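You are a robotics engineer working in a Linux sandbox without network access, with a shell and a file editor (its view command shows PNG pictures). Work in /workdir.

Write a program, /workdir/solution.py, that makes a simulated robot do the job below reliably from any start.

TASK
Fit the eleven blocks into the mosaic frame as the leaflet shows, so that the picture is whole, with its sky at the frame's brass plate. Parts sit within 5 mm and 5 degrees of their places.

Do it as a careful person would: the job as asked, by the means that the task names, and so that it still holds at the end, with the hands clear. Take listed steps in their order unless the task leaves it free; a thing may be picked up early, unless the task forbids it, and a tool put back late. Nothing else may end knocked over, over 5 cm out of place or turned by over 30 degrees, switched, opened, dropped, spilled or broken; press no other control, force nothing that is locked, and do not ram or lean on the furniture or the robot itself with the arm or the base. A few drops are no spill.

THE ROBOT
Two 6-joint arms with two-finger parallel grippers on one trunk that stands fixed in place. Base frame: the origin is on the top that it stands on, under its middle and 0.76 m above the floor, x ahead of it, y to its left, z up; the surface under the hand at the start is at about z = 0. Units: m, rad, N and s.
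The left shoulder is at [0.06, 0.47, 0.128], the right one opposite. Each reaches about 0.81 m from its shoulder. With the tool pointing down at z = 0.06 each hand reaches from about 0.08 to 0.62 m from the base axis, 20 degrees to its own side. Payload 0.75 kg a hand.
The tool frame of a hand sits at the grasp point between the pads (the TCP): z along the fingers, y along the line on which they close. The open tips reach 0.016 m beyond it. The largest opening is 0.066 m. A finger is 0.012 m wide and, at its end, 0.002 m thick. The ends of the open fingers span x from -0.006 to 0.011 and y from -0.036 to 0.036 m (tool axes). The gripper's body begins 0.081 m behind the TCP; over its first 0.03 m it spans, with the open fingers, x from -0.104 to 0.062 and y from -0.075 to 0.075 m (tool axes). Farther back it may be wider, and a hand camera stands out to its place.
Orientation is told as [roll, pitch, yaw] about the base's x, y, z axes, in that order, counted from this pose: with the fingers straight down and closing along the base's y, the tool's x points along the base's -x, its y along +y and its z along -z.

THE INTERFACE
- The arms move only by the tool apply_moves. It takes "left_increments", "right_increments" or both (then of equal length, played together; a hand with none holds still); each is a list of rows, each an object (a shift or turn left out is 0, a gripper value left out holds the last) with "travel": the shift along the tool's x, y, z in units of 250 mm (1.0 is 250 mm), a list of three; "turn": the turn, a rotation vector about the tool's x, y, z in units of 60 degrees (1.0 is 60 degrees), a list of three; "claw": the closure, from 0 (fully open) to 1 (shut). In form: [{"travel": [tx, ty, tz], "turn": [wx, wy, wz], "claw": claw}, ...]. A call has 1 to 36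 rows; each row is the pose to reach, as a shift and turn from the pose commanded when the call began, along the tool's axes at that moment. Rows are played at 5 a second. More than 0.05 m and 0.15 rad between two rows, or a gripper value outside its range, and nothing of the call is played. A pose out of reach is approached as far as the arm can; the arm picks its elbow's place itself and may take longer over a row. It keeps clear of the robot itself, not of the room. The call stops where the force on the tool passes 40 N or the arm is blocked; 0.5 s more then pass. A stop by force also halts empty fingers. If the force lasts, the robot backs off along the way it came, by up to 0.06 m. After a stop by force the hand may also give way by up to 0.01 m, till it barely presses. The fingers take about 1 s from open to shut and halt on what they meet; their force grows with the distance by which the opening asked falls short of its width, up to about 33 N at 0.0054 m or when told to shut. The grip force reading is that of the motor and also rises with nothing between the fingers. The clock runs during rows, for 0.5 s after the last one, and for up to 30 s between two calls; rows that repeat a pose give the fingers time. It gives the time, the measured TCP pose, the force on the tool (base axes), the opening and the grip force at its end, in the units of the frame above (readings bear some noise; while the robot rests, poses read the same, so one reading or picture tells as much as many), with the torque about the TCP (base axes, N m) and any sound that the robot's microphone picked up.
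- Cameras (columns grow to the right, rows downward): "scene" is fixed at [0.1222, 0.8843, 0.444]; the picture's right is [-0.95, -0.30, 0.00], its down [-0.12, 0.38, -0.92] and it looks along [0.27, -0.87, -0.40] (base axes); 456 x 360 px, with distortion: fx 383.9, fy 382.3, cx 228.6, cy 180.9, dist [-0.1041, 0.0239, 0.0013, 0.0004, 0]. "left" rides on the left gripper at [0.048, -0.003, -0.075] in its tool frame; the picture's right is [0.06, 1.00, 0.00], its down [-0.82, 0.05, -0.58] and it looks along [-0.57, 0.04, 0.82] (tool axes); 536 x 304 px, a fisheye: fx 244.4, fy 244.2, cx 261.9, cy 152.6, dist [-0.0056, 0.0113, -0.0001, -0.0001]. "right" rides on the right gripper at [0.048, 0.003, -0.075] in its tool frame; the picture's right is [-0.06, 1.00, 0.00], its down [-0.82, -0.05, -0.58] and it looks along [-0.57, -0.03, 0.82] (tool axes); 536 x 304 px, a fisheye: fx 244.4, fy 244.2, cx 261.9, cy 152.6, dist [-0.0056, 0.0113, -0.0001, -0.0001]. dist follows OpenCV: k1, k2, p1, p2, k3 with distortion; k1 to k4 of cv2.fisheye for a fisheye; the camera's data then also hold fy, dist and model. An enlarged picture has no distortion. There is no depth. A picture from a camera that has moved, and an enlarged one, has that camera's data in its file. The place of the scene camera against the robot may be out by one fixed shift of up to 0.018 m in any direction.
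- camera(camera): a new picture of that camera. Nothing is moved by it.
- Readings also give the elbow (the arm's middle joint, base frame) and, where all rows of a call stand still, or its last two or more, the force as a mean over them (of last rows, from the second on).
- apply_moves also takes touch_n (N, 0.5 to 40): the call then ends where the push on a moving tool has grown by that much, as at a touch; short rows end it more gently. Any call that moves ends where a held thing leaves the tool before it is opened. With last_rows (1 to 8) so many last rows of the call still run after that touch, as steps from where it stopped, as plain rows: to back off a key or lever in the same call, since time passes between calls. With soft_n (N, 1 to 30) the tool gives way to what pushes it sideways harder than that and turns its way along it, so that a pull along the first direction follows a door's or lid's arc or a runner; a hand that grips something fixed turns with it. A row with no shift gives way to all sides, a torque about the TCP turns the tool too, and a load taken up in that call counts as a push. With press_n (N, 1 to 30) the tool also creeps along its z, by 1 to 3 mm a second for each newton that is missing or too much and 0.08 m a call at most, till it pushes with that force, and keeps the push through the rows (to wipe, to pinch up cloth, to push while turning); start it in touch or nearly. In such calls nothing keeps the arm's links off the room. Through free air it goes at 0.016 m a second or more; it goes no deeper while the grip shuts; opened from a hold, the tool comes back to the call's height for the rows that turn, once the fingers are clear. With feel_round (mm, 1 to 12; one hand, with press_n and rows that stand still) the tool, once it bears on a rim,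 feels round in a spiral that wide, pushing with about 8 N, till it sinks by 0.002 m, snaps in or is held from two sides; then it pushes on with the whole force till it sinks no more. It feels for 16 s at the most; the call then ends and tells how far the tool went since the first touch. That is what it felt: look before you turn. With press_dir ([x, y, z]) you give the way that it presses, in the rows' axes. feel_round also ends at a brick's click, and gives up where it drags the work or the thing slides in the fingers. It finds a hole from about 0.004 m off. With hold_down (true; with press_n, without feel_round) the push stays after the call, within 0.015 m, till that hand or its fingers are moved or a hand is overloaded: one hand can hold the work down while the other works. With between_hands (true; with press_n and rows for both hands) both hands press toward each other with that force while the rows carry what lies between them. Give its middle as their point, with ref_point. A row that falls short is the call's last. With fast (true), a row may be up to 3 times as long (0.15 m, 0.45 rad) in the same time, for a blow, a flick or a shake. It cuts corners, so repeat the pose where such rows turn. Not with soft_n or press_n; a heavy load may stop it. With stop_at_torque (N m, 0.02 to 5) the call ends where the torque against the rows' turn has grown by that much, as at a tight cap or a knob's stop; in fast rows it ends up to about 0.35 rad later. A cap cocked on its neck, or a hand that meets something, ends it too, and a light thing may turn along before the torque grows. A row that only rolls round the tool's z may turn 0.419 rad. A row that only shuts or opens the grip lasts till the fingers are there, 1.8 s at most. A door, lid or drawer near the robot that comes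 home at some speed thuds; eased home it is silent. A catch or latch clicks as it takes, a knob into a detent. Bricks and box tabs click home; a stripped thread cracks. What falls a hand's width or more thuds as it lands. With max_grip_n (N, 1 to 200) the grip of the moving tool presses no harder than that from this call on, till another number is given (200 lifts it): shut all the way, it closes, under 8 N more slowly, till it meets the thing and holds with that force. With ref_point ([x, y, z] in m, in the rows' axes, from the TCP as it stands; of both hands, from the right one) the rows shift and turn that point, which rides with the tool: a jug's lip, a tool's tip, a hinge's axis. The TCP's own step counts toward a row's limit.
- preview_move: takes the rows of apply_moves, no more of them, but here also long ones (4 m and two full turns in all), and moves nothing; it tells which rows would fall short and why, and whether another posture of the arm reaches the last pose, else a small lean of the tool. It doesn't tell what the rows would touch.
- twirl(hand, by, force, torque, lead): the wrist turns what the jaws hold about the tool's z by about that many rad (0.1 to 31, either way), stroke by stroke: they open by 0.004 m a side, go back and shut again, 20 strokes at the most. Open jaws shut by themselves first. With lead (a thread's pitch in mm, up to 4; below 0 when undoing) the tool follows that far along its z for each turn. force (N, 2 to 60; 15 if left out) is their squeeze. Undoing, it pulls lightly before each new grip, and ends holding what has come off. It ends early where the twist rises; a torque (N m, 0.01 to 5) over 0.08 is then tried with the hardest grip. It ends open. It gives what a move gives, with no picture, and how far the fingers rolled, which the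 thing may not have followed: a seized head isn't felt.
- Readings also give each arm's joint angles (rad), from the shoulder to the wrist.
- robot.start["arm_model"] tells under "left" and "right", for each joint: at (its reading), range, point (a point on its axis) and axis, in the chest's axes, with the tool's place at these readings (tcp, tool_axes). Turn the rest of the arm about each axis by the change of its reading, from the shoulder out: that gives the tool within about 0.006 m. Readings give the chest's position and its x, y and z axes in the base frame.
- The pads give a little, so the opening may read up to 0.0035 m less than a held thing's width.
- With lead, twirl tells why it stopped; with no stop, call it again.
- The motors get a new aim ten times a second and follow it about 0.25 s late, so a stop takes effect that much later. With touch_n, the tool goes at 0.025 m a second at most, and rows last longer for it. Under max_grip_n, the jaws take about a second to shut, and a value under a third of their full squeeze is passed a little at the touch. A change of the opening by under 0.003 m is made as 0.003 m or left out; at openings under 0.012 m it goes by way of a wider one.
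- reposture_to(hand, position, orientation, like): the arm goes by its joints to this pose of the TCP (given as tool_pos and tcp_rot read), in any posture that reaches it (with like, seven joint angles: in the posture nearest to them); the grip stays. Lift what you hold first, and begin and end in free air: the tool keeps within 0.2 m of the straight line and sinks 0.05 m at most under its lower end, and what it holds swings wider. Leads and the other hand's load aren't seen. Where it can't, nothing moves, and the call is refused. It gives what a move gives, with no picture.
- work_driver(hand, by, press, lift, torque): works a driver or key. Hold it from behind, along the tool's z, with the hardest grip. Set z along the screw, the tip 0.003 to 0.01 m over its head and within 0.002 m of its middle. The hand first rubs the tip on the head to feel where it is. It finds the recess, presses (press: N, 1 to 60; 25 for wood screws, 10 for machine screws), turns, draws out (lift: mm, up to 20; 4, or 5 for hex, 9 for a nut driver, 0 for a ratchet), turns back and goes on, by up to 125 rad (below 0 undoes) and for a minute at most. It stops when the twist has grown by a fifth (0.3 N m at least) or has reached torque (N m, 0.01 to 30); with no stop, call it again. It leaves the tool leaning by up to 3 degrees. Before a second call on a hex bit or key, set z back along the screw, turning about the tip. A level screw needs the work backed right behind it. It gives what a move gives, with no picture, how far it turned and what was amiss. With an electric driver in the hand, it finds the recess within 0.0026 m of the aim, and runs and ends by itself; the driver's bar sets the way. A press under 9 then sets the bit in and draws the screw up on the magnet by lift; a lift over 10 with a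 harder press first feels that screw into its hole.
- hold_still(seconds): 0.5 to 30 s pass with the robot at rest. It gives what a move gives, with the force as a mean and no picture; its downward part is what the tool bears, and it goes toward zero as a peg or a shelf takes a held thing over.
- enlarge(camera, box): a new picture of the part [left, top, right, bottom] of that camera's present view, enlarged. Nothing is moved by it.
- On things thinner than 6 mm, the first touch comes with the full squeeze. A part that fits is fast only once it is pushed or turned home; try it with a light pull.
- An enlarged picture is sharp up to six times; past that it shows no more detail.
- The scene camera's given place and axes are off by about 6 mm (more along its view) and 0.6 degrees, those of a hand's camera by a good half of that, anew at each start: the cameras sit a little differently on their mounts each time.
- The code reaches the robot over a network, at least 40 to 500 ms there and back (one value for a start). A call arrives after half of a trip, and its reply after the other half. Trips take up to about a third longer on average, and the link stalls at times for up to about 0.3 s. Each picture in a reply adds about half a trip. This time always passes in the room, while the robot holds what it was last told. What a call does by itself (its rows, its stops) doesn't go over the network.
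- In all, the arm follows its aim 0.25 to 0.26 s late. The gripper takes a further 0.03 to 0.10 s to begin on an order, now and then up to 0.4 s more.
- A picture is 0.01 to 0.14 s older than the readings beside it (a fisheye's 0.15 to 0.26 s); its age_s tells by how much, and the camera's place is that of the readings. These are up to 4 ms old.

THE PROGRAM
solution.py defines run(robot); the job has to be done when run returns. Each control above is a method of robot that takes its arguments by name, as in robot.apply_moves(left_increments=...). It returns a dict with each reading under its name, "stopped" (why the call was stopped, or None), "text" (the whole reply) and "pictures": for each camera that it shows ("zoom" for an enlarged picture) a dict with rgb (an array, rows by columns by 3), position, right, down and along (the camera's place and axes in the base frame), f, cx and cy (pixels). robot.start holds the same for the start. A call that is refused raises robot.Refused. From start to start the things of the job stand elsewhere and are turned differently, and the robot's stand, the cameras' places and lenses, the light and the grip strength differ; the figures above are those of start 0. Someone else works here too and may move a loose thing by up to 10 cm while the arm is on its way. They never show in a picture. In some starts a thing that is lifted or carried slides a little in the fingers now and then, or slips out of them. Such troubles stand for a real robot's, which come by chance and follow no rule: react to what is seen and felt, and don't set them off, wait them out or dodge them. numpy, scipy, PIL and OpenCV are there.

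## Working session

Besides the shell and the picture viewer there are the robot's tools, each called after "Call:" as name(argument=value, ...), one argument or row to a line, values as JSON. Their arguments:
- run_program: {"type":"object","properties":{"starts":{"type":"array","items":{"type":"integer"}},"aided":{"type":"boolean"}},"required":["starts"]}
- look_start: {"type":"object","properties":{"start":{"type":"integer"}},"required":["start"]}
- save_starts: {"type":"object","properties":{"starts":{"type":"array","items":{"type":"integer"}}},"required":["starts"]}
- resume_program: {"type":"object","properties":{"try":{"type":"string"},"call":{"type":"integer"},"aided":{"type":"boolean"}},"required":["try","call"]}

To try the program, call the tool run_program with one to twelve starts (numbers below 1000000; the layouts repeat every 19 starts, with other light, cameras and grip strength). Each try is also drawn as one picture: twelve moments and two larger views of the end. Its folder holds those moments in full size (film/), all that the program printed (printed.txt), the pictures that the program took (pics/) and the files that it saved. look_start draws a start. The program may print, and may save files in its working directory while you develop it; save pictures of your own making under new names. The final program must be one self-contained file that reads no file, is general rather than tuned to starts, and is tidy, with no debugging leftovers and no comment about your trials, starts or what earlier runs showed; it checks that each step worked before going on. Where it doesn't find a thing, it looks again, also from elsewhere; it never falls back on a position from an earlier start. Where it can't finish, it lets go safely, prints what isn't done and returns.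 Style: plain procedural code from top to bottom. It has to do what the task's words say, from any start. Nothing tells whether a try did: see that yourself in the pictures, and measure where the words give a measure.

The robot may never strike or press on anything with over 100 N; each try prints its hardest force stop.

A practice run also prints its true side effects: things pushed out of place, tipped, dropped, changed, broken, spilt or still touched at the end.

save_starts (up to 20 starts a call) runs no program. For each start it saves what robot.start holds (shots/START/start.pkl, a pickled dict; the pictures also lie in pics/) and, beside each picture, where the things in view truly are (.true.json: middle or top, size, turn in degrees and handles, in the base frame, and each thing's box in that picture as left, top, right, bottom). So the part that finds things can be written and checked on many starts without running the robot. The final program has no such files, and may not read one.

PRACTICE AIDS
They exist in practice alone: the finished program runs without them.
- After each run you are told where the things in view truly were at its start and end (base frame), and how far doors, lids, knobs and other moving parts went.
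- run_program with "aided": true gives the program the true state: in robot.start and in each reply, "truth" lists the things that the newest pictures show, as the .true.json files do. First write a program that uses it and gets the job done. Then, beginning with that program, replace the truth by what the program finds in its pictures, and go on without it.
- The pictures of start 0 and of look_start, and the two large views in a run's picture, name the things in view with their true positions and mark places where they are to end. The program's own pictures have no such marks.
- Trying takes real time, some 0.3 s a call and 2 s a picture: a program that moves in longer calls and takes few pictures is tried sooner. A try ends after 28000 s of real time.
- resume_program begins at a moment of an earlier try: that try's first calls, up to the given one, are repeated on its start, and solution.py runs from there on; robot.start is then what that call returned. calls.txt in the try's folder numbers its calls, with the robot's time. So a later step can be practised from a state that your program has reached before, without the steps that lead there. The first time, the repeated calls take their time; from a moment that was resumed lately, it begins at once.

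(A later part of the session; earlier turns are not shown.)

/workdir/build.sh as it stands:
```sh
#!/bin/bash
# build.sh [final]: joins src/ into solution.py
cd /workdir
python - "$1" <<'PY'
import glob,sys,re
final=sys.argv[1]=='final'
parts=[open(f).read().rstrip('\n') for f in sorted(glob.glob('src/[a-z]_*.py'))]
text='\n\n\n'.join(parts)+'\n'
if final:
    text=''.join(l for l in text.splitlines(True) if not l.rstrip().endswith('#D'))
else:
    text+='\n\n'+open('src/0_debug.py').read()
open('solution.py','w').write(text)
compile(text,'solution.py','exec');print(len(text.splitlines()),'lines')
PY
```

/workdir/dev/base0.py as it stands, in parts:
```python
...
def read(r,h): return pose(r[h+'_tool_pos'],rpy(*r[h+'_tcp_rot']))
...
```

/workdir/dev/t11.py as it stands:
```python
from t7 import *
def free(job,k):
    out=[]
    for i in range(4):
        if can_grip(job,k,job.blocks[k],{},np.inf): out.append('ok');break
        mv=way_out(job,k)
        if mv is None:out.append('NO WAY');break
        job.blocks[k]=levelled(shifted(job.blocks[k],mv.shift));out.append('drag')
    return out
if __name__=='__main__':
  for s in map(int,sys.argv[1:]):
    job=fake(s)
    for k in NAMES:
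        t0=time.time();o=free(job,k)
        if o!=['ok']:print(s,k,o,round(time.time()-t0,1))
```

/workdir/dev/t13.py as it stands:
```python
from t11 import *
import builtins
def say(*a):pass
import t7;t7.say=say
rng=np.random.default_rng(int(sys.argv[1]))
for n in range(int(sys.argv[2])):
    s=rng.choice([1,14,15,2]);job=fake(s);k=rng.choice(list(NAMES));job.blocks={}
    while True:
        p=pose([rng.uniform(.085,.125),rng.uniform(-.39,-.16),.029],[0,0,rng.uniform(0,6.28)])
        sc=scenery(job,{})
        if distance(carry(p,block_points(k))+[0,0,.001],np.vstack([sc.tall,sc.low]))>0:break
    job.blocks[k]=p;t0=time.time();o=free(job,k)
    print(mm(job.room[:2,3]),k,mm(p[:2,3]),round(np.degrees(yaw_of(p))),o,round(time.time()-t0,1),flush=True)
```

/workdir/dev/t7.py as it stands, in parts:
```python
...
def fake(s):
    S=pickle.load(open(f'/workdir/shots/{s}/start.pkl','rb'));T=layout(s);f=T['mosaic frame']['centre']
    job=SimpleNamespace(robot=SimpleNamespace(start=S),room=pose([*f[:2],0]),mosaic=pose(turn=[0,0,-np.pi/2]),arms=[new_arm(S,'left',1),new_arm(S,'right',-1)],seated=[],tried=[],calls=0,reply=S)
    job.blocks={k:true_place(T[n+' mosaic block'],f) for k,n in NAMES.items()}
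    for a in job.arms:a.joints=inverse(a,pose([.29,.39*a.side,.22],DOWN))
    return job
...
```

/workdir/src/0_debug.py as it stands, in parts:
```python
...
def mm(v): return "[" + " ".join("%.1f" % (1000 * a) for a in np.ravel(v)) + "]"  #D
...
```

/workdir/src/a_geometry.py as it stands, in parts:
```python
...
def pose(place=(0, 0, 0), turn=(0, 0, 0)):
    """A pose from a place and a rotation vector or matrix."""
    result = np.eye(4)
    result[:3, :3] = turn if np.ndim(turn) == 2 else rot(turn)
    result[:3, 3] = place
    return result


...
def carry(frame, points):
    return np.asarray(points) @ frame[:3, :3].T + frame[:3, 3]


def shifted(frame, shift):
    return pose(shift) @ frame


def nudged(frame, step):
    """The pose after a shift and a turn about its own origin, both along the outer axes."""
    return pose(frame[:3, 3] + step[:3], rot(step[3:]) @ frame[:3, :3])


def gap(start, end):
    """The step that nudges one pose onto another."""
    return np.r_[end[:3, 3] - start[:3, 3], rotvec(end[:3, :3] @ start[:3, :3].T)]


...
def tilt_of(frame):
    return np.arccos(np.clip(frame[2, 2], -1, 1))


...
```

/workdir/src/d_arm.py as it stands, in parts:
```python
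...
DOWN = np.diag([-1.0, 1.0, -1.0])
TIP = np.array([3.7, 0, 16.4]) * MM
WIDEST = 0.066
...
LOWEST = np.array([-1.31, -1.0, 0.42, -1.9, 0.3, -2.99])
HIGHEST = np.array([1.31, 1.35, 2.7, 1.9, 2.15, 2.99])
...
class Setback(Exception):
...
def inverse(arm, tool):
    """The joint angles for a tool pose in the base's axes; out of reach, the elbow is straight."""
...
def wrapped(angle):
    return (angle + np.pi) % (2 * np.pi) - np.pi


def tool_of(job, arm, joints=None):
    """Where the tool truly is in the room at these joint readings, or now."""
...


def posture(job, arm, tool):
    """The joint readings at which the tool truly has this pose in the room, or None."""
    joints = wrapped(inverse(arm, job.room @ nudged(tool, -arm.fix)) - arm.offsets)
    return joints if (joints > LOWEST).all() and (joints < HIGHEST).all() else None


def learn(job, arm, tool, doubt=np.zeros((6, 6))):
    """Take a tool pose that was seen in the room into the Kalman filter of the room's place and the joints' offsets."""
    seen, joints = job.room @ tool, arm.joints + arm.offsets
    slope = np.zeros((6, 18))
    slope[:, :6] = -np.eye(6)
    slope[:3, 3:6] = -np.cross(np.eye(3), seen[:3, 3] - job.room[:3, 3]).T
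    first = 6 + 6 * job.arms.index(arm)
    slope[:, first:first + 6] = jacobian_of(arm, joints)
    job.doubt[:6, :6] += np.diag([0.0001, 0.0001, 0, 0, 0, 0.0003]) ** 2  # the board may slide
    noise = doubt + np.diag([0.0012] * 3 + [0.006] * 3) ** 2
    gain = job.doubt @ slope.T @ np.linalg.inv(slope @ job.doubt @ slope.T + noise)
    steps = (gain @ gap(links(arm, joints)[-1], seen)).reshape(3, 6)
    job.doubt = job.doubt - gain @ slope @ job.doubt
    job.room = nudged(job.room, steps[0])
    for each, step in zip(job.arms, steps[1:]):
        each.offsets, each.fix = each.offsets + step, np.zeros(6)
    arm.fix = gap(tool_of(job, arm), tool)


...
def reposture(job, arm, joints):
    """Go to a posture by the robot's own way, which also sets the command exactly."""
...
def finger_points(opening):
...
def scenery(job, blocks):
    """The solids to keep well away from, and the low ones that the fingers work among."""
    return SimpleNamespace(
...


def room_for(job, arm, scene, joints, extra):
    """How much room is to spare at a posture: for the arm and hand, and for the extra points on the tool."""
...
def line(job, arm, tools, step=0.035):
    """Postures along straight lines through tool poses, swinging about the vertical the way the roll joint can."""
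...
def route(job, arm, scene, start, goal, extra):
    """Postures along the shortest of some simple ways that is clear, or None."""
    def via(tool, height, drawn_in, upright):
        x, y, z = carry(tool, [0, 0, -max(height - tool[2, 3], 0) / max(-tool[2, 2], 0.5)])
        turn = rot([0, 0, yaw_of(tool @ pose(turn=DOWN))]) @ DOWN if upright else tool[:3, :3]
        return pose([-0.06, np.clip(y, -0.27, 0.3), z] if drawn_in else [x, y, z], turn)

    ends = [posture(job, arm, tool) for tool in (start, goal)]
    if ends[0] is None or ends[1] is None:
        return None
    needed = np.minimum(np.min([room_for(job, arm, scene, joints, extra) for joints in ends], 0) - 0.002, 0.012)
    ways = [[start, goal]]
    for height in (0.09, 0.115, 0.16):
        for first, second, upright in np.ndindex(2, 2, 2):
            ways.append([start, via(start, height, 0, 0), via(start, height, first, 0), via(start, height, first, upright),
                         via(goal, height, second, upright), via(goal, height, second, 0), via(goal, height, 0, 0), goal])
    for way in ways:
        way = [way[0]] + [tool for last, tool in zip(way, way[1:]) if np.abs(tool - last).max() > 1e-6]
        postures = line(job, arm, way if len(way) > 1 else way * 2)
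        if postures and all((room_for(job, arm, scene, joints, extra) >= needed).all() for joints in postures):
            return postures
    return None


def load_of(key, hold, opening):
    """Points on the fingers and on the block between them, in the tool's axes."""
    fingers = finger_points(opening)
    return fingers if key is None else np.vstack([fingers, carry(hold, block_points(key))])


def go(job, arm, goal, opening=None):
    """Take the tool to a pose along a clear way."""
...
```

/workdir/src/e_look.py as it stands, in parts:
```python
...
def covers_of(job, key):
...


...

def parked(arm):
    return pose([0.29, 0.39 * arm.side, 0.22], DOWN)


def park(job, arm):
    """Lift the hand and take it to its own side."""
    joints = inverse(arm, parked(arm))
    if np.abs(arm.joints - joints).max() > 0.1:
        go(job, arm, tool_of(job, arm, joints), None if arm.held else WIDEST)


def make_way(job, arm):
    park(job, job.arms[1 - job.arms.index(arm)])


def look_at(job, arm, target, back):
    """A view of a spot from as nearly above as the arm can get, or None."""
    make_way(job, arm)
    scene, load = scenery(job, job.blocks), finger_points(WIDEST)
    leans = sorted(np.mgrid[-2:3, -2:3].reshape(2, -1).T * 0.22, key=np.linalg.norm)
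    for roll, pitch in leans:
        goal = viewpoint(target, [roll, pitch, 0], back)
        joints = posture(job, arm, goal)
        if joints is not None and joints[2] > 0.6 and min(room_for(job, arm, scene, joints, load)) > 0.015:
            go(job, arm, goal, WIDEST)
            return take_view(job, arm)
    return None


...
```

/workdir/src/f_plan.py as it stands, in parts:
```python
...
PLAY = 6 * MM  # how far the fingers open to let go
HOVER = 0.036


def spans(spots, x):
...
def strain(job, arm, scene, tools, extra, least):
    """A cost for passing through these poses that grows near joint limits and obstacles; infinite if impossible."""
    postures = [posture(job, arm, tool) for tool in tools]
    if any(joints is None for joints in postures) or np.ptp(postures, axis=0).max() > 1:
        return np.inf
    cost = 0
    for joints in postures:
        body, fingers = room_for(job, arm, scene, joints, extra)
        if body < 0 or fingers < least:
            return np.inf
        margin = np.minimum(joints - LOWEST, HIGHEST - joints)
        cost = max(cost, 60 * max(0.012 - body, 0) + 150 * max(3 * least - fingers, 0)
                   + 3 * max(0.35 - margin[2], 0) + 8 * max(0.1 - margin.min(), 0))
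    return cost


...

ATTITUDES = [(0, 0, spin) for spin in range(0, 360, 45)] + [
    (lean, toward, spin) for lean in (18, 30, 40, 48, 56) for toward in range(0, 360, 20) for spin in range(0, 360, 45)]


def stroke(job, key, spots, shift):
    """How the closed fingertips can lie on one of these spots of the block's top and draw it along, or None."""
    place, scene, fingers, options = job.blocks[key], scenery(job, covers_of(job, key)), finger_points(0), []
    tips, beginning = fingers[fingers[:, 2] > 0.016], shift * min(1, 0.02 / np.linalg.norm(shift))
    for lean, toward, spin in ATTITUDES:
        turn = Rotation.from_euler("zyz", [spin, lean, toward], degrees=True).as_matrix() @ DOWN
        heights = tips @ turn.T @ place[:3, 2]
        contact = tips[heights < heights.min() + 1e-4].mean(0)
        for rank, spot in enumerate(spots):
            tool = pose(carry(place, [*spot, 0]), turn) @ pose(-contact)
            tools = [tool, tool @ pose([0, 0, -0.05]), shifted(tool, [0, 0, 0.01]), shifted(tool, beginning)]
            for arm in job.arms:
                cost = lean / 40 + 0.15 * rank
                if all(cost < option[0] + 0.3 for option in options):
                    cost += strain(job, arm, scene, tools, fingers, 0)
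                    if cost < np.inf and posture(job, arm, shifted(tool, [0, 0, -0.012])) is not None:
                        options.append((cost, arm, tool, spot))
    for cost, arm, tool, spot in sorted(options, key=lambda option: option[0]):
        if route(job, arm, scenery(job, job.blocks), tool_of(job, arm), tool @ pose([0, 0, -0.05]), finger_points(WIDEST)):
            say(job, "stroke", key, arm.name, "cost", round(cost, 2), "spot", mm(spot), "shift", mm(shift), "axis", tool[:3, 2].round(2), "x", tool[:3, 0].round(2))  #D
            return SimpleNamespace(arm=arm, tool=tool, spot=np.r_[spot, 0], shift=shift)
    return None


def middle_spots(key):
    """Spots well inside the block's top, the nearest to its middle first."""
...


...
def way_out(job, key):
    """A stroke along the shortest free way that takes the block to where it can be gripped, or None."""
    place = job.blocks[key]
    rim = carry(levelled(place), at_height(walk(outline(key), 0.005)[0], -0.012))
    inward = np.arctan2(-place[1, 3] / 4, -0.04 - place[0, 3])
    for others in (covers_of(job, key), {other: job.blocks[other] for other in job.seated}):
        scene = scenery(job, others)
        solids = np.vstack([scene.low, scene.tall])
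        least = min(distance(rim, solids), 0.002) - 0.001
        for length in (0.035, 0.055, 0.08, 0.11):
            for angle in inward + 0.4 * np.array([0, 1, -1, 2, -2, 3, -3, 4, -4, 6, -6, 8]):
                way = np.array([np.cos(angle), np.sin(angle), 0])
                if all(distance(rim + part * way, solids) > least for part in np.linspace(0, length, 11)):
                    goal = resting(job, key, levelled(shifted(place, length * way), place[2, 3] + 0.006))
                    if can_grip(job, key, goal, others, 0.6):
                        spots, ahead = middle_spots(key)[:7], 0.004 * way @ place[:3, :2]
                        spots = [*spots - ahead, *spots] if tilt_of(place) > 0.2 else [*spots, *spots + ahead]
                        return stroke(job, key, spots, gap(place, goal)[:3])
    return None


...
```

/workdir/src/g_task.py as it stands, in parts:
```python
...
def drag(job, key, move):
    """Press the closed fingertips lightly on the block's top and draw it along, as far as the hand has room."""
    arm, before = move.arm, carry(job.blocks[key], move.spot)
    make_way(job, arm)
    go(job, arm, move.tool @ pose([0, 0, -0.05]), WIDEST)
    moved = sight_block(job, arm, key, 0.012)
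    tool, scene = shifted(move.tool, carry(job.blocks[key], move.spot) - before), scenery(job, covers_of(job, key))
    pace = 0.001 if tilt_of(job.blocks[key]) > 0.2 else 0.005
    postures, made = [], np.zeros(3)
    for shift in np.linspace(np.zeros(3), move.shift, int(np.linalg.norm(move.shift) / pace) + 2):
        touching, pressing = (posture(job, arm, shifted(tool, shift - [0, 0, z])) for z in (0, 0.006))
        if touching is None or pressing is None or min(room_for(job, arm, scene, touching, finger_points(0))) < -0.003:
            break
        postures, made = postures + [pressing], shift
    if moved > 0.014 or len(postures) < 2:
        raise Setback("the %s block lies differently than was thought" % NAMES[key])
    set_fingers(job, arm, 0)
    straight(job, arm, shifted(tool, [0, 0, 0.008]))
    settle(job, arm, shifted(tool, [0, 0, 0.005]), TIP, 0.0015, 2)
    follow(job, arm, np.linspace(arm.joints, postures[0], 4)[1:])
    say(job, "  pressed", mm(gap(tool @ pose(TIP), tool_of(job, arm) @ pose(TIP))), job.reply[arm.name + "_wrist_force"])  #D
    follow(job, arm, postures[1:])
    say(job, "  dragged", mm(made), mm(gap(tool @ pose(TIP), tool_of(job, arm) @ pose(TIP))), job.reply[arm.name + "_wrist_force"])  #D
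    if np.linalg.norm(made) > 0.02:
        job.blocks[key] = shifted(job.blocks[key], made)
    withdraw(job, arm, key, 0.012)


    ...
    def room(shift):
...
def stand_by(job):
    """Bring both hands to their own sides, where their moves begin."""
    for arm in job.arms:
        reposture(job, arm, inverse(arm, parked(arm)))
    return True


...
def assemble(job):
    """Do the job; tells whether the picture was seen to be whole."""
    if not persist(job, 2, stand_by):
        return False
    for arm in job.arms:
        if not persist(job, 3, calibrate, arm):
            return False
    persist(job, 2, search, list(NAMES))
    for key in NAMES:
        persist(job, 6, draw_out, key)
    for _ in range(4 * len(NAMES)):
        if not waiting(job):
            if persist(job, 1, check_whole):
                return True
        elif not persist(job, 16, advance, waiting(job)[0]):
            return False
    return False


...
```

```bash
cd /workdir && cat > dev/ed.py <<'E'
def sub(p,pairs):
    p='/workdir/src/'+p;s=open(p).read()
    for a,b in pairs:
        assert s.count(a)==1,(p,a,s.count(a));s=s.replace(a,b)
    open(p,'w').write(s)
def between(p,a,b,new):
    p='/workdir/src/'+p;s=open(p).read();i=s.index(a);j=s.index(b,i) if b else len(s);open(p,'w').write(s[:i]+new+s[j:])
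E
cd dev && python - <<'E'
from ed import *
between('d_arm.py','def posture(','def learn(','''def posture(job, arm, tool):
    """The joint readings at which the tool truly has this pose in the room, or None if they are out of bounds."""
    joints = wrapped(inverse(arm, job.room @ nudged(tool, -arm.fix)) - arm.offsets)
    within = (joints > np.minimum(LOWEST, arm.joints - 0.015)) & (joints < np.maximum(HIGHEST, arm.joints + 0.015))
    return joints if within.all() else None


def margins(joints):
    return np.minimum(joints - LOWEST, HIGHEST - joints)


def parked(arm):
    """The posture in which the hand waits, high up on its own side."""
    return inverse(arm, pose([0.29, 0.39 * arm.side, 0.22], DOWN))


''')
between('d_arm.py','    ends = [posture(job, arm, tool) for tool in (start, goal)]','def load_of(','''    def clear(postures):
        return postures and all((room_for(job, arm, scene, joints, extra) >= needed).all() for joints in postures)

    ends = [posture(job, arm, tool) for tool in (start, goal)]
    if ends[0] is None or ends[1] is None:
        return None
    needed = np.minimum(np.min([room_for(job, arm, scene, joints, extra) for joints in ends], 0) - 0.002, 0.012)
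    ways = [[start, goal]]
    for height in (0.09, 0.115, 0.16):
        for first, second, upright in np.ndindex(2, 2, 2):
            leaving = [via(start, height, *how) for how in ((0, 0), (first, 0), (first, upright))]
            arriving = [via(goal, height, *how) for how in ((second, upright), (second, 0), (0, 0))]
            ways.append([start, *leaving, *arriving, goal])
    for way in ways:
        way = [way[0]] + [tool for last, tool in zip(way, way[1:]) if np.abs(tool - last).max() > 1e-6]
        postures = line(job, arm, way if len(way) > 1 else way * 2)
        if clear(postures):
            return postures
    postures = [joints for a, b in ((ends[0], parked(arm)), (parked(arm), ends[1]))
                for joints in np.linspace(a, b, int(np.abs(b - a).max() / 0.06) + 2)[1:]]
    return postures if clear(postures) else None


''')
between('e_look.py','def parked(','def make_way(','''def park(job, arm):
    if np.abs(arm.joints - parked(arm)).max() > 0.1:
        go(job, arm, tool_of(job, arm, parked(arm)), None if arm.held else WIDEST)


''')
sub('e_look.py',[('''        if joints is not None and joints[2] > 0.6 and min(room_for(job, arm, scene, joints, load)) > 0.015:
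''','''        if (joints is not None and (margins(joints) > [0.015, 0.1, 0.18, 0.3, 0.1, 0.1]).all()
                and min(room_for(job, arm, scene, joints, load)) > 0.015):
''')])
sub('g_task.py',[("reposture(job, arm, inverse(arm, parked(arm)))","reposture(job, arm, parked(arm))")])
sub('f_plan.py',[("        margin = np.minimum(joints - LOWEST, HIGHEST - joints)\n","        margin = margins(joints)\n"),
('''ATTITUDES = [(0, 0, spin) for spin in range(0, 360, 45)] + [
    (lean, toward, spin) for lean in (18, 30, 40, 48, 56) for toward in range(0, 360, 20) for spin in range(0, 360, 45)]


''',''),
('''    """How the closed fingertips can lie on one of these spots of the block's top and draw it along, or None."""
    place, scene, fingers, options = job.blocks[key], scenery(job, covers_of(job, key)), finger_points(0), []
    tips, beginning = fingers[fingers[:, 2] > 0.016], shift * min(1, 0.02 / np.linalg.norm(shift))
    for lean, toward, spin in ATTITUDES:
        turn = Rotation.from_euler("zyz", [spin, lean, toward], degrees=True).as_matrix() @ DOWN
        heights = tips @ turn.T @ place[:3, 2]
        contact = tips[heights < heights.min() + 1e-4].mean(0)
        for rank, spot in enumerate(spots):
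            tool = pose(carry(place, [*spot, 0]), turn) @ pose(-contact)
''','''    """How the closed fingertips can lie on one of these spots of the block's top and draw it along, or None.

    Only the pads hold by friction, so the hand leans only about the line on which the fingers close.
    """
    place, scene, fingers, options = job.blocks[key], scenery(job, covers_of(job, key)), finger_points(0), []
    beginning = shift * min(1, 0.02 / np.linalg.norm(shift))
    for lean, toward in [(sign * lean, toward) for lean in (0, 12, 20, 28, 34, 40, 45, 50, 55) for sign in (1, -1)
                         for toward in range(0, 360, 10) if lean or sign > 0]:
        turn = Rotation.from_euler("yz", [lean, toward], degrees=True).as_matrix() @ DOWN
        contact = TIP - [0.005 * np.sign(np.round(turn[:, 0] @ place[:3, 2], 1)), 0, 0]
        for rank, spot in enumerate(spots):
            tool = pose(carry(place, [*spot, 0]), turn) @ pose(-contact)
'''),
("cost = lean / 40 + 0.15 * rank","cost = abs(lean) / 40 + 0.1 * rank"),
('''                        spots, ahead = middle_spots(key)[:7], 0.004 * way @ place[:3, :2]
                        spots = [*spots - ahead, *spots] if tilt_of(place) > 0.2 else [*spots, *spots + ahead]
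                        return stroke(job, key, spots, gap(place, goal)[:3])
''','''                        # A tilted block is only drawn till it lies flat: the tip slides on it and would roll it over.
                        shift = gap(place, goal)[:3] * (min(0.042 / length, 1) if tilt_of(place) > TILTED else 1)
                        spots = middle_spots(key)[:5]
                        return stroke(job, key, [*spots - 0.004 * way @ place[:3, :2], *spots], shift)
'''),
("HOVER = 0.036\n","HOVER = 0.036\nTILTED = 0.25\n")])
sub('g_task.py',[("tilt_of(job.blocks[key]) > 0.2 else","tilt_of(job.blocks[key]) > TILTED else")])
E
cd /workdir && ./build.sh && cd dev && (python t11.py 1 3 7 13 14 15 &  python t13.py 0 30 > /tmp/a.txt & python t13.py 1 30 > /tmp/b.txt; wait); cat /tmp/a.txt /tmp/b.txt | grep -v "\['ok'\]"
```

```text
1829 lines
stroke m right cost 1.82 spot [3.4 27.9] shift [-42.0 1.1 3.2] axis [ 0.75 -0.13 -0.64] x [-0.63  0.11 -0.77]
stroke m right cost 1.0 spot [4.0 27.5] shift [-34.7 4.8 2.0] axis [ 0.46 -0.08 -0.88] x [ 0.87 -0.15  0.47]
1 m ['drag', 'drag', 'ok'] 27.3
stroke P right cost 0.8 spot [10.2 1.2] shift [-33.7 9.6 0.0] axis [ 0.47 -0.   -0.88] x [ 0.88 -0.    0.47]
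3 P ['drag', 'ok'] 6.6
stroke m right cost 1.0 spot [-4.0 -0.1] shift [-80.0 1.1 0.0] axis [ 0.63 -0.11 -0.77] x [ 0.75 -0.13  0.64]
7 m ['drag', 'ok'] 9.2
stroke m right cost 0.5 spot [3.4 -2.1] shift [-30.8 16.6 0.0] axis [ 0.34 -0.06 -0.94] x [ 0.93 -0.16  0.34]
13 m ['drag', 'ok'] 2.8
stroke m right cost 1.77 spot [-2.8 -25.1] shift [-49.1 24.8 0.0] axis [ 0.71 -0.41 -0.57] x [-0.5   0.29 -0.82]
14 m ['drag', 'ok'] 9.4
stroke h right cost 2.25 spot [0.0 -14.0] shift [-79.7 6.8 0.0] axis [ 0.61 -0.35 -0.71] x [ 0.61 -0.35  0.71]
15 h ['drag', 'ok'] 7.3
[350.0 -50.0] L [104.2 -336.6] -71 ['drag', 'ok'] 9.5
[350.0 0.0] k [87.7 -310.8] 155 ['drag', 'ok'] 6.4
[350.0 -100.0] L [99.6 -371.9] -125 ['drag', 'ok'] 5.5
[350.0 -100.0] P [108.1 -345.4] -171 ['drag', 'ok'] 9.3
[350.0 -50.0] Z [101.1 -343.2] 94 ['drag', 'ok'] 10.3
[350.0 -50.0] P [103.9 -327.0] 3 ['drag', 'ok'] 11.9
[350.0 0.0] h [93.1 -324.7] 113 ['drag', 'ok'] 6.4
[350.0 -50.0] N [105.0 -372.3] 176 ['drag', 'ok'] 8.6
[350.0 0.0] L [112.7 -270.0] 111 ['drag', 'ok'] 4.7
[350.0 0.0] L [96.5 -210.0] 90 ['drag', 'ok'] 6.2
[350.0 -50.0] m [123.1 -354.5] -176 ['drag', 'ok'] 10.9
```

```bash
cd /workdir/dev && python - <<'E'
from ed import *
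sub('f_plan.py',[('''        for rank, spot in enumerate(spots):
            tool = pose(carry(place, [*spot, 0]), turn) @ pose(-contact)
''','''        top_in_view = turn @ [0.32, 0, -0.95] @ place[:3, 2] > 0.45
        for rank, spot in enumerate(spots if top_in_view else ()):
            tool = pose(carry(place, [*spot, 0]), turn) @ pose(-contact)
''')])
E
cd /workdir && ./build.sh && cd dev && (python t11.py 1 14 15 &  python t13.py 0 30 > /tmp/a.txt & python t13.py 1 30 > /tmp/b.txt; wait); cat /tmp/a.txt /tmp/b.txt | grep -v "\['ok'\]" | grep -v "\['drag', 'ok'\]"
```

```text
1830 lines
stroke m right cost 2.2 spot [0.0 14.0] shift [-42.0 1.1 3.2] axis [ 0.6  -0.22 -0.77] x [ 0.72 -0.26  0.64]
stroke m right cost 1.0 spot [4.0 27.5] shift [-34.7 4.8 2.0] axis [ 0.46 -0.08 -0.88] x [ 0.87 -0.15  0.47]
1 m ['drag', 'drag', 'ok'] 25.6
stroke m right cost 1.82 spot [-2.8 -25.1] shift [-49.1 24.8 0.0] axis [ 0.56 -0.32 -0.77] x [ 0.66 -0.38  0.64]
14 m ['drag', 'ok'] 13.0
stroke h right cost 2.25 spot [0.0 -14.0] shift [-79.7 6.8 0.0] axis [ 0.61 -0.35 -0.71] x [ 0.61 -0.35  0.71]
15 h ['drag', 'ok'] 6.3
```

```bash
cd /workdir/dev && cat > t12.py <<'E'
from t7 import *
job=fake(1);key='m';place=job.blocks[key]
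arm=job.arms[1];scene=scenery(job,covers_of(job,key));fingers=finger_points(0)
out=[]
for lean in (34,37,40,43,46,50,55):
  for toward in range(110,251,10):
        turn = Rotation.from_euler("yz", [lean, toward], degrees=True).as_matrix() @ DOWN
        c=TIP-[.005,0,0]
        for spot in [(x,y) for x in (.0035,) for y in (0,.014,.028,.034)]:
            tool = pose(carry(place, [*spot, 0]), turn) @ pose(-c)
            tools=[tool @ pose([0, 0, -0.05]), shifted(tool, [0, 0, 0.01]), tool, shifted(tool, [-.02,0,0])]
            js=[wrapped(inverse(arm,job.room@t)) for t in tools]
            m=np.min([np.minimum(j-LOWEST,HIGHEST-j) for j in js],0)
            if m.min()<-.1:continue
            r=np.min([room_for(job,arm,scene,j,fingers) for j in js[:3]],0)
            if r.min()>-.01:out.append((r.min(),lean,toward,mm(spot),mm(r),round(turn @ [0.32, 0, -0.95] @ place[:3, 2],2),m.round(2)))
for o in sorted(out,key=lambda o:-o[0])[:12]:print(*o[1:])
E
python t12.py
```

```text
46 180 [3.5 34.0] [1.2 -0.3] 0.5 [0.64 0.89 0.64 0.29 0.12 1.7 ]
46 180 [3.5 28.0] [1.2 -0.3] 0.5 [0.66 0.89 0.63 0.27 0.11 1.71]
46 150 [3.5 14.0] [0.9 -0.4] 0.53 [0.52 0.77 0.87 0.76 0.54 1.83]
46 170 [3.5 28.0] [4.2 -0.6] 0.5 [0.58 0.85 0.71 0.49 0.26 1.74]
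46 170 [3.5 34.0] [3.9 -0.6] 0.5 [0.57 0.85 0.73 0.51 0.27 1.74]
46 160 [3.5 14.0] [3.3 -0.6] 0.51 [0.56 0.82 0.77 0.62 0.39 1.79]
46 170 [3.5 14.0] [5.0 -0.7] 0.5 [0.61 0.87 0.68 0.45 0.24 1.75]
43 170 [3.5 28.0] [4.2 -0.9] 0.54 [0.61 0.86 0.74 0.62 0.24 1.6 ]
43 170 [3.5 34.0] [6.6 -0.9] 0.54 [0.59 0.85 0.76 0.63 0.25 1.6 ]
43 160 [3.5 14.0] [4.1 -0.9] 0.55 [0.58 0.83 0.79 0.72 0.37 1.68]
43 160 [3.5 34.0] [2.1 -0.9] 0.55 [0.54 0.8  0.84 0.76 0.41 1.68]
43 160 [3.5 28.0] [2.0 -0.9] 0.55 [0.55 0.81 0.83 0.75 0.4  1.68]
```

```bash
cd /workdir/dev && python - <<'E'
from ed import *
sub('f_plan.py',[("cost += strain(job, arm, scene, tools, fingers, 0)","cost += strain(job, arm, scene, tools, fingers, -0.0012)")])
sub('g_task.py',[("finger_points(0))) < -0.003:","finger_points(0))) < -0.004:")])
E
cd /workdir && ./build.sh && sed -i 's/    for _ in range(4 \* len(NAMES)):/    for _ in range(0):/' solution.py && grep -c "range(0):" solution.py
```

```text
1830 lines
1
```

Call:
run_program(
  starts=[1,20,39,15,34,33],
  aided=true,
)

```text
start 1: the program ran to its end; ended at 341 s after 119 calls; force stops 0; side effects: none; picture: runs/022_start1/film.png
truly, at the start (base frame, m): square mosaic block middle [0.279, -0.428, 0.015], turned 165.0 degrees; short mosaic block middle [0.365, -0.362, 0.019], turned -102.0 degrees; middling mosaic block middle [0.479, -0.317, 0.015], turned 0.0 degrees; corner mosaic block middle [0.267, -0.269, 0.019], turned -126.0 degrees; hook mosaic block middle [0.292, -0.185, 0.019], turned -89.0 degrees; tee mosaic block middle [0.419, 0.17, 0.019], turned 95.0 degrees; notched mosaic block middle [0.275, 0.28, 0.019], turned -67.0 degrees; thick mosaic block middle [0.431, -0.208, 0.019], turned 72.0 degrees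; long mosaic block middle [0.269, 0.395, 0.019], turned 45.0 degrees; zigzag mosaic block middle [0.275, 0.176, 0.019], turned -65.0 degrees; boot mosaic block middle [0.408, 0.273, 0.019], turned 90.0 degrees; drying box door middle [0.501, -0.226, 0.127], turned to -0.0 degrees (shut 0.0, open 110.0); mosaic leaflet middle [0.555, 0.18, 0.143], turned -90.0 degrees; drying box knob middle [0.494, -0.404, 0.08], turned to -35.0 degrees (shut -35.0, open 35.0); mosaic frame middle [0.35, 0.0, 0.021], turned -90.0 degrees; mosaic work board middle [0.35, 0.0, 0.008], turned -90.0 degrees
truly, at the end (base frame, m): square mosaic block middle [0.279, -0.428, 0.015], turned 165.0 degrees; short mosaic block middle [0.365, -0.362, 0.019], turned -102.0 degrees; middling mosaic block middle [0.478, -0.313, 0.015], turned 0.0 degrees; corner mosaic block middle [0.267, -0.269, 0.019], turned -126.0 degrees; hook mosaic block middle [0.292, -0.185, 0.019], turned -89.0 degrees; tee mosaic block middle [0.419, 0.17, 0.019], turned 95.0 degrees; notched mosaic block middle [0.275, 0.28, 0.019], turned -67.0 degrees; thick mosaic block middle [0.431, -0.208, 0.019], turned 72.0 degrees; long mosaic block middle [0.269, 0.395, 0.019], turned 45.0 degrees; zigzag mosaic block middle [0.275, 0.176, 0.019], turned -65.0 degrees; boot mosaic block middle [0.408, 0.273, 0.019], turned 90.0 degrees; paint cup middle [0.42, 0.45, 0.03], turned -90.0 degrees; drying box plug middle [0.42, -0.598, 0.16], turned 180.0 degrees; drying box knob middle [0.494, -0.404, 0.08], turned to -35.0 degrees (shut -35.0, open 35.0); drying box door middle [0.501, -0.226, 0.127], turned to -0.0 degrees (shut 0.0, open 110.0); glue bowl middle [0.42, 0.565, 0.021], turned -90.0 degrees
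truly, parts that move: drying box door turns from 0 (shut) to 110 (open) degrees: -0 at the start, -0 to -0 on the way, -0 at the end; drying box knob turns from -35 (shut) to 35 (open) degrees: -35 at the start, -35 to -35 on the way, -35 at the end
Not done: the picture was not seen whole. Blocks not in place: square, short, middling, corner, tee, hook, thick, notched, zigzag, long, boot. Last trouble: none.
119 END  worst 0.0 mm 0.0 deg

start 20: the program ran to its end; ended at 643 s after 237 calls; force stops 0; side effects: none; picture: runs/022_start20/film.png
truly, at the start (base frame, m): square mosaic block middle [0.279, -0.428, 0.015], turned 165.0 degrees; short mosaic block middle [0.365, -0.362, 0.019], turned -102.0 degrees; middling mosaic block middle [0.479, -0.317, 0.015], turned 0.0 degrees; corner mosaic block middle [0.267, -0.269, 0.019], turned -126.0 degrees; hook mosaic block middle [0.292, -0.185, 0.019], turned -89.0 degrees; tee mosaic block middle [0.419, 0.17, 0.019], turned 95.0 degrees; notched mosaic block middle [0.275, 0.28, 0.019], turned -67.0 degrees; thick mosaic block middle [0.431, -0.208, 0.019], turned 72.0 degrees; long mosaic block middle [0.269, 0.395, 0.019], turned 45.0 degrees; zigzag mosaic block middle [0.275, 0.176, 0.019], turned -65.0 degrees; boot mosaic block middle [0.408, 0.273, 0.019], turned 90.0 degrees; drying box door middle [0.501, -0.226, 0.127], turned to -0.0 degrees (shut 0.0, open 110.0); mosaic frame middle [0.35, 0.0, 0.021], turned -90.0 degrees; mosaic leaflet middle [0.555, 0.18, 0.143], turned -90.0 degrees; mosaic work board middle [0.35, 0.0, 0.008], turned -90.0 degrees; drying box knob middle [0.494, -0.404, 0.08], turned to -35.0 degrees (shut -35.0, open 35.0)
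truly, at the end (base frame, m): square mosaic block middle [0.279, -0.428, 0.015], turned 165.0 degrees; short mosaic block middle [0.365, -0.362, 0.019], turned -102.0 degrees; middling mosaic block middle [0.478, -0.316, 0.015], turned 0.0 degrees; corner mosaic block middle [0.267, -0.269, 0.019], turned -126.0 degrees; hook mosaic block middle [0.292, -0.185, 0.019], turned -89.0 degrees; tee mosaic block middle [0.419, 0.17, 0.019], turned 95.0 degrees; notched mosaic block middle [0.275, 0.28, 0.019], turned -67.0 degrees; thick mosaic block middle [0.431, -0.208, 0.019], turned 72.0 degrees; long mosaic block middle [0.269, 0.395, 0.019], turned 45.0 degrees; zigzag mosaic block middle [0.275, 0.176, 0.019], turned -65.0 degrees; boot mosaic block middle [0.408, 0.273, 0.019], turned 90.0 degrees; paint cup middle [0.42, 0.45, 0.03], turned -90.0 degrees; drying box plug middle [0.42, -0.598, 0.16], turned 180.0 degrees; drying box knob middle [0.494, -0.404, 0.08], turned to -35.0 degrees (shut -35.0, open 35.0); drying box door middle [0.501, -0.226, 0.127], turned to -0.0 degrees (shut 0.0, open 110.0); glue bowl middle [0.42, 0.565, 0.021], turned -90.0 degrees
truly, parts that move: drying box door turns from 0 (shut) to 110 (open) degrees: -0 at the start, -0 to -0 on the way, -0 at the end; drying box knob turns from -35 (shut) to 35 (open) degrees: -35 at the start, -35 to -35 on the way, -35 at the end
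Not done: the picture was not seen whole. Blocks not in place: square, short, middling, corner, tee, hook, thick, notched, zigzag, long, boot. Last trouble: none.
237 END  worst 0.0 mm 0.0 deg

start 39: the program ran to its end; ended at 211 s after 73 calls; force stops 0; side effects: none; picture: runs/022_start39/film.png
truly, at the start (base frame, m): square mosaic block middle [0.279, -0.428, 0.015], turned 165.0 degrees; short mosaic block middle [0.365, -0.362, 0.019], turned -102.0 degrees; middling mosaic block middle [0.479, -0.317, 0.015], turned 0.0 degrees; corner mosaic block middle [0.267, -0.269, 0.019], turned -126.0 degrees; hook mosaic block middle [0.292, -0.185, 0.019], turned -89.0 degrees; tee mosaic block middle [0.419, 0.17, 0.019], turned 95.0 degrees; notched mosaic block middle [0.275, 0.28, 0.019], turned -67.0 degrees; thick mosaic block middle [0.431, -0.208, 0.019], turned 72.0 degrees; long mosaic block middle [0.269, 0.395, 0.019], turned 45.0 degrees; zigzag mosaic block middle [0.275, 0.176, 0.019], turned -65.0 degrees; boot mosaic block middle [0.408, 0.273, 0.019], turned 90.0 degrees; drying box door middle [0.501, -0.226, 0.127], turned to -0.0 degrees (shut 0.0, open 110.0); mosaic frame middle [0.35, 0.0, 0.021], turned -90.0 degrees; mosaic work board middle [0.35, 0.0, 0.008], turned -90.0 degrees; mosaic leaflet middle [0.555, 0.18, 0.143], turned -90.0 degrees; drying box knob middle [0.494, -0.404, 0.08], turned to -35.0 degrees (shut -35.0, open 35.0)
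truly, at the end (base frame, m): square mosaic block middle [0.279, -0.428, 0.015], turned 165.0 degrees; short mosaic block middle [0.365, -0.362, 0.019], turned -102.0 degrees; middling mosaic block middle [0.395, -0.28, 0.019], turned 3.0 degrees; corner mosaic block middle [0.267, -0.269, 0.019], turned -126.0 degrees; hook mosaic block middle [0.292, -0.185, 0.019], turned -89.0 degrees; tee mosaic block middle [0.419, 0.17, 0.019], turned 95.0 degrees; notched mosaic block middle [0.275, 0.28, 0.019], turned -67.0 degrees; thick mosaic block middle [0.431, -0.208, 0.019], turned 72.0 degrees; long mosaic block middle [0.269, 0.395, 0.019], turned 45.0 degrees; zigzag mosaic block middle [0.275, 0.176, 0.019], turned -65.0 degrees; boot mosaic block middle [0.408, 0.273, 0.019], turned 90.0 degrees; paint cup middle [0.42, 0.45, 0.03], turned -90.0 degrees; drying box plug middle [0.42, -0.598, 0.16], turned 180.0 degrees; drying box knob middle [0.494, -0.404, 0.08], turned to -35.0 degrees (shut -35.0, open 35.0); drying box door middle [0.501, -0.226, 0.127], turned to -0.0 degrees (shut 0.0, open 110.0); glue bowl middle [0.42, 0.565, 0.021], turned -90.0 degrees
truly, parts that move: drying box door turns from 0 (shut) to 110 (open) degrees: -0 at the start, -0 to -0 on the way, -0 at the end; drying box knob turns from -35 (shut) to 35 (open) degrees: -35 at the start, -35 to -35 on the way, -35 at the end
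Not done: the picture was not seen whole. Blocks not in place: square, short, middling, corner, tee, hook, thick, notched, zigzag, long, boot. Last trouble: none.
73 END  worst 0.0 mm 0.0 deg

start 15: the program ran to its end; ended at 141 s after 48 calls; force stops 0; side effects: none; picture: runs/022_start15/film.png
truly, at the start (base frame, m): square mosaic block middle [0.242, -0.541, 0.01], turned 180.0 degrees; short mosaic block middle [0.467, -0.431, 0.019], turned -88.0 degrees; middling mosaic block middle [0.408, -0.37, 0.019], turned 92.0 degrees; corner mosaic block middle [0.246, -0.396, 0.019], turned -112.0 degrees; hook mosaic block middle [0.292, -0.285, 0.019], turned -89.0 degrees; tee mosaic block middle [0.408, 0.085, 0.019], turned 89.0 degrees; notched mosaic block middle [0.292, 0.173, 0.019], turned -88.0 degrees; thick mosaic block middle [0.408, -0.285, 0.019], turned 91.0 degrees; long mosaic block middle [0.296, 0.272, 0.019], turned 81.0 degrees; zigzag mosaic block middle [0.271, 0.07, 0.019], turned 118.0 degrees; boot mosaic block middle [0.408, 0.173, 0.019], turned 90.0 degrees; drying box door middle [0.501, -0.326, 0.127], turned to -0.0 degrees (shut 0.0, open 110.0); mosaic leaflet middle [0.555, 0.08, 0.143], turned -90.0 degrees; mosaic frame middle [0.35, -0.1, 0.021], turned -90.0 degrees; mosaic work board middle [0.35, -0.1, 0.008], turned -90.0 degrees; drying box knob middle [0.494, -0.504, 0.08], turned to -35.0 degrees (shut -35.0, open 35.0)
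truly, at the end (base frame, m): square mosaic block middle [0.242, -0.541, 0.01], turned -180.0 degrees; short mosaic block middle [0.457, -0.431, 0.019], turned -102.0 degrees; middling mosaic block middle [0.408, -0.37, 0.019], turned 92.0 degrees; corner mosaic block middle [0.246, -0.396, 0.019], turned -112.0 degrees; hook mosaic block middle [0.292, -0.285, 0.019], turned -89.0 degrees; tee mosaic block middle [0.408, 0.085, 0.019], turned 89.0 degrees; notched mosaic block middle [0.292, 0.173, 0.019], turned -88.0 degrees; thick mosaic block middle [0.408, -0.285, 0.019], turned 91.0 degrees; long mosaic block middle [0.296, 0.272, 0.019], turned 81.0 degrees; zigzag mosaic block middle [0.271, 0.07, 0.019], turned 118.0 degrees; boot mosaic block middle [0.408, 0.173, 0.019], turned 90.0 degrees; drying box door middle [0.501, -0.326, 0.127], turned to -0.0 degrees (shut 0.0, open 110.0); paint cup middle [0.42, 0.35, 0.03], turned -90.0 degrees; glue bowl middle [0.42, 0.465, 0.021], turned -90.0 degrees; drying box knob middle [0.494, -0.504, 0.08], turned to -35.0 degrees (shut -35.0, open 35.0); bead jar lid middle [0.57, 0.36, 0.087], turned -90.0 degrees
truly, parts that move: drying box door turns from 0 (shut) to 110 (open) degrees: -0 at the start, -0 to -0 on the way, -0 at the end; drying box knob turns from -35 (shut) to 35 (open) degrees: -35 at the start, -35 to -35 on the way, -35 at the end
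Not done: the picture was not seen whole. Blocks not in place: square, short, middling, corner, tee, hook, thick, notched, zigzag, long, boot. Last trouble: none.
48 END  worst 0.0 mm 0.0 deg

start 34: the program ran to its end; ended at 122 s after 42 calls; force stops 0; side effects: none; picture: runs/022_start34/film.png
truly, at the start (base frame, m): square mosaic block middle [0.242, -0.541, 0.01], turned 180.0 degrees; short mosaic block middle [0.467, -0.431, 0.019], turned -88.0 degrees; middling mosaic block middle [0.408, -0.37, 0.019], turned 92.0 degrees; corner mosaic block middle [0.246, -0.396, 0.019], turned -112.0 degrees; hook mosaic block middle [0.292, -0.285, 0.019], turned -89.0 degrees; tee mosaic block middle [0.408, 0.085, 0.019], turned 89.0 degrees; notched mosaic block middle [0.292, 0.173, 0.019], turned -88.0 degrees; thick mosaic block middle [0.408, -0.285, 0.019], turned 91.0 degrees; long mosaic block middle [0.296, 0.272, 0.019], turned 81.0 degrees; zigzag mosaic block middle [0.271, 0.07, 0.019], turned 118.0 degrees; boot mosaic block middle [0.408, 0.173, 0.019], turned 90.0 degrees; mosaic leaflet middle [0.555, 0.08, 0.143], turned -90.0 degrees; drying box door middle [0.501, -0.326, 0.127], turned to -0.0 degrees (shut 0.0, open 110.0); mosaic frame middle [0.35, -0.1, 0.021], turned -90.0 degrees; mosaic work board middle [0.35, -0.1, 0.008], turned -90.0 degrees; paint cup middle [0.42, 0.35, 0.03], turned -90.0 degrees
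truly, at the end (base frame, m): square mosaic block middle [0.242, -0.541, 0.01], turned 180.0 degrees; short mosaic block middle [0.457, -0.429, 0.019], turned -110.0 degrees; middling mosaic block middle [0.408, -0.37, 0.019], turned 92.0 degrees; corner mosaic block middle [0.246, -0.396, 0.019], turned -112.0 degrees; hook mosaic block middle [0.292, -0.285, 0.019], turned -89.0 degrees; tee mosaic block middle [0.408, 0.085, 0.019], turned 89.0 degrees; notched mosaic block middle [0.292, 0.173, 0.019], turned -88.0 degrees; thick mosaic block middle [0.408, -0.285, 0.019], turned 91.0 degrees; long mosaic block middle [0.296, 0.272, 0.019], turned 81.0 degrees; zigzag mosaic block middle [0.271, 0.07, 0.019], turned 118.0 degrees; boot mosaic block middle [0.408, 0.173, 0.019], turned 90.0 degrees; drying box door middle [0.501, -0.326, 0.127], turned to -0.0 degrees (shut 0.0, open 110.0); paint cup middle [0.42, 0.35, 0.03], turned -90.0 degrees; glue bowl middle [0.42, 0.465, 0.021], turned -90.0 degrees; drying box knob middle [0.494, -0.504, 0.08], turned to -35.0 degrees (shut -35.0, open 35.0); bead jar lid middle [0.57, 0.36, 0.087], turned -90.0 degrees
truly, parts that move: drying box door turns from 0 (shut) to 110 (open) degrees: -0 at the start, -0 to -0 on the way, -0 at the end; drying box knob turns from -35 (shut) to 35 (open) degrees: -35 at the start, -35 to -35 on the way, -35 at the end
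Not done: the picture was not seen whole. Blocks not in place: square, short, middling, corner, tee, hook, thick, notched, zigzag, long, boot. Last trouble: none.
42 END  worst 0.0 mm 0.0 deg

start 33: the program ran to its end; ended at 147 s after 49 calls; force stops 0; side effects: none; picture: runs/022_start33/film.png
truly, at the start (base frame, m): square mosaic block middle [0.22, -0.425, 0.017], turned 45.0 degrees; short mosaic block middle [0.319, -0.427, 0.019], turned 46.0 degrees; middling mosaic block middle [0.472, -0.379, 0.019], turned -161.0 degrees; corner mosaic block middle [0.273, -0.33, 0.019], turned 33.0 degrees; hook mosaic block middle [0.292, -0.235, 0.019], turned -89.0 degrees; tee mosaic block middle [0.395, 0.129, 0.019], turned 61.0 degrees; notched mosaic block middle [0.305, 0.25, 0.019], turned -171.0 degrees; thick mosaic block middle [0.436, -0.238, 0.019], turned 103.0 degrees; long mosaic block middle [0.314, 0.345, 0.019], turned 166.0 degrees; zigzag mosaic block middle [0.283, 0.136, 0.019], turned -2.0 degrees; boot mosaic block middle [0.408, 0.223, 0.019], turned 90.0 degrees; drying box door middle [0.501, -0.276, 0.127], turned to -0.0 degrees (shut 0.0, open 110.0); mosaic frame middle [0.35, -0.05, 0.021], turned -90.0 degrees; mosaic work board middle [0.35, -0.05, 0.008], turned -90.0 degrees; mosaic leaflet middle [0.555, 0.13, 0.143], turned -90.0 degrees; drying box knob middle [0.494, -0.454, 0.08], turned to -35.0 degrees (shut -35.0, open 35.0)
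truly, at the end (base frame, m): square mosaic block middle [0.22, -0.425, 0.017], turned 45.0 degrees; short mosaic block middle [0.319, -0.427, 0.019], turned 46.0 degrees; middling mosaic block middle [0.424, -0.355, 0.019], turned -161.0 degrees; corner mosaic block middle [0.273, -0.33, 0.019], turned 33.0 degrees; hook mosaic block middle [0.292, -0.235, 0.019], turned -89.0 degrees; tee mosaic block middle [0.395, 0.129, 0.019], turned 61.0 degrees; notched mosaic block middle [0.305, 0.25, 0.019], turned -171.0 degrees; thick mosaic block middle [0.436, -0.238, 0.019], turned 103.0 degrees; long mosaic block middle [0.314, 0.345, 0.019], turned 166.0 degrees; zigzag mosaic block middle [0.283, 0.136, 0.019], turned -2.0 degrees; boot mosaic block middle [0.408, 0.223, 0.019], turned 90.0 degrees; paint cup middle [0.42, 0.4, 0.03], turned -90.0 degrees; drying box knob middle [0.494, -0.454, 0.08], turned to -35.0 degrees (shut -35.0, open 35.0); drying box door middle [0.501, -0.276, 0.127], turned to -0.0 degrees (shut 0.0, open 110.0); glue bowl middle [0.42, 0.515, 0.021], turned -90.0 degrees; drying box plug middle [0.42, -0.648, 0.16], turned 180.0 degrees
truly, parts that move: drying box door turns from 0 (shut) to 110 (open) degrees: -0 at the start, -0 to -0 on the way, -0 at the end; drying box knob turns from -35 (shut) to 35 (open) degrees: -35 at the start, -35 to -35 on the way, -35 at the end
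Not done: the picture was not seen whole. Blocks not in place: square, short, middling, corner, tee, hook, thick, notched, zigzag, long, boot. Last trouble: none.
49 END  worst 0.0 mm 0.0 deg
```

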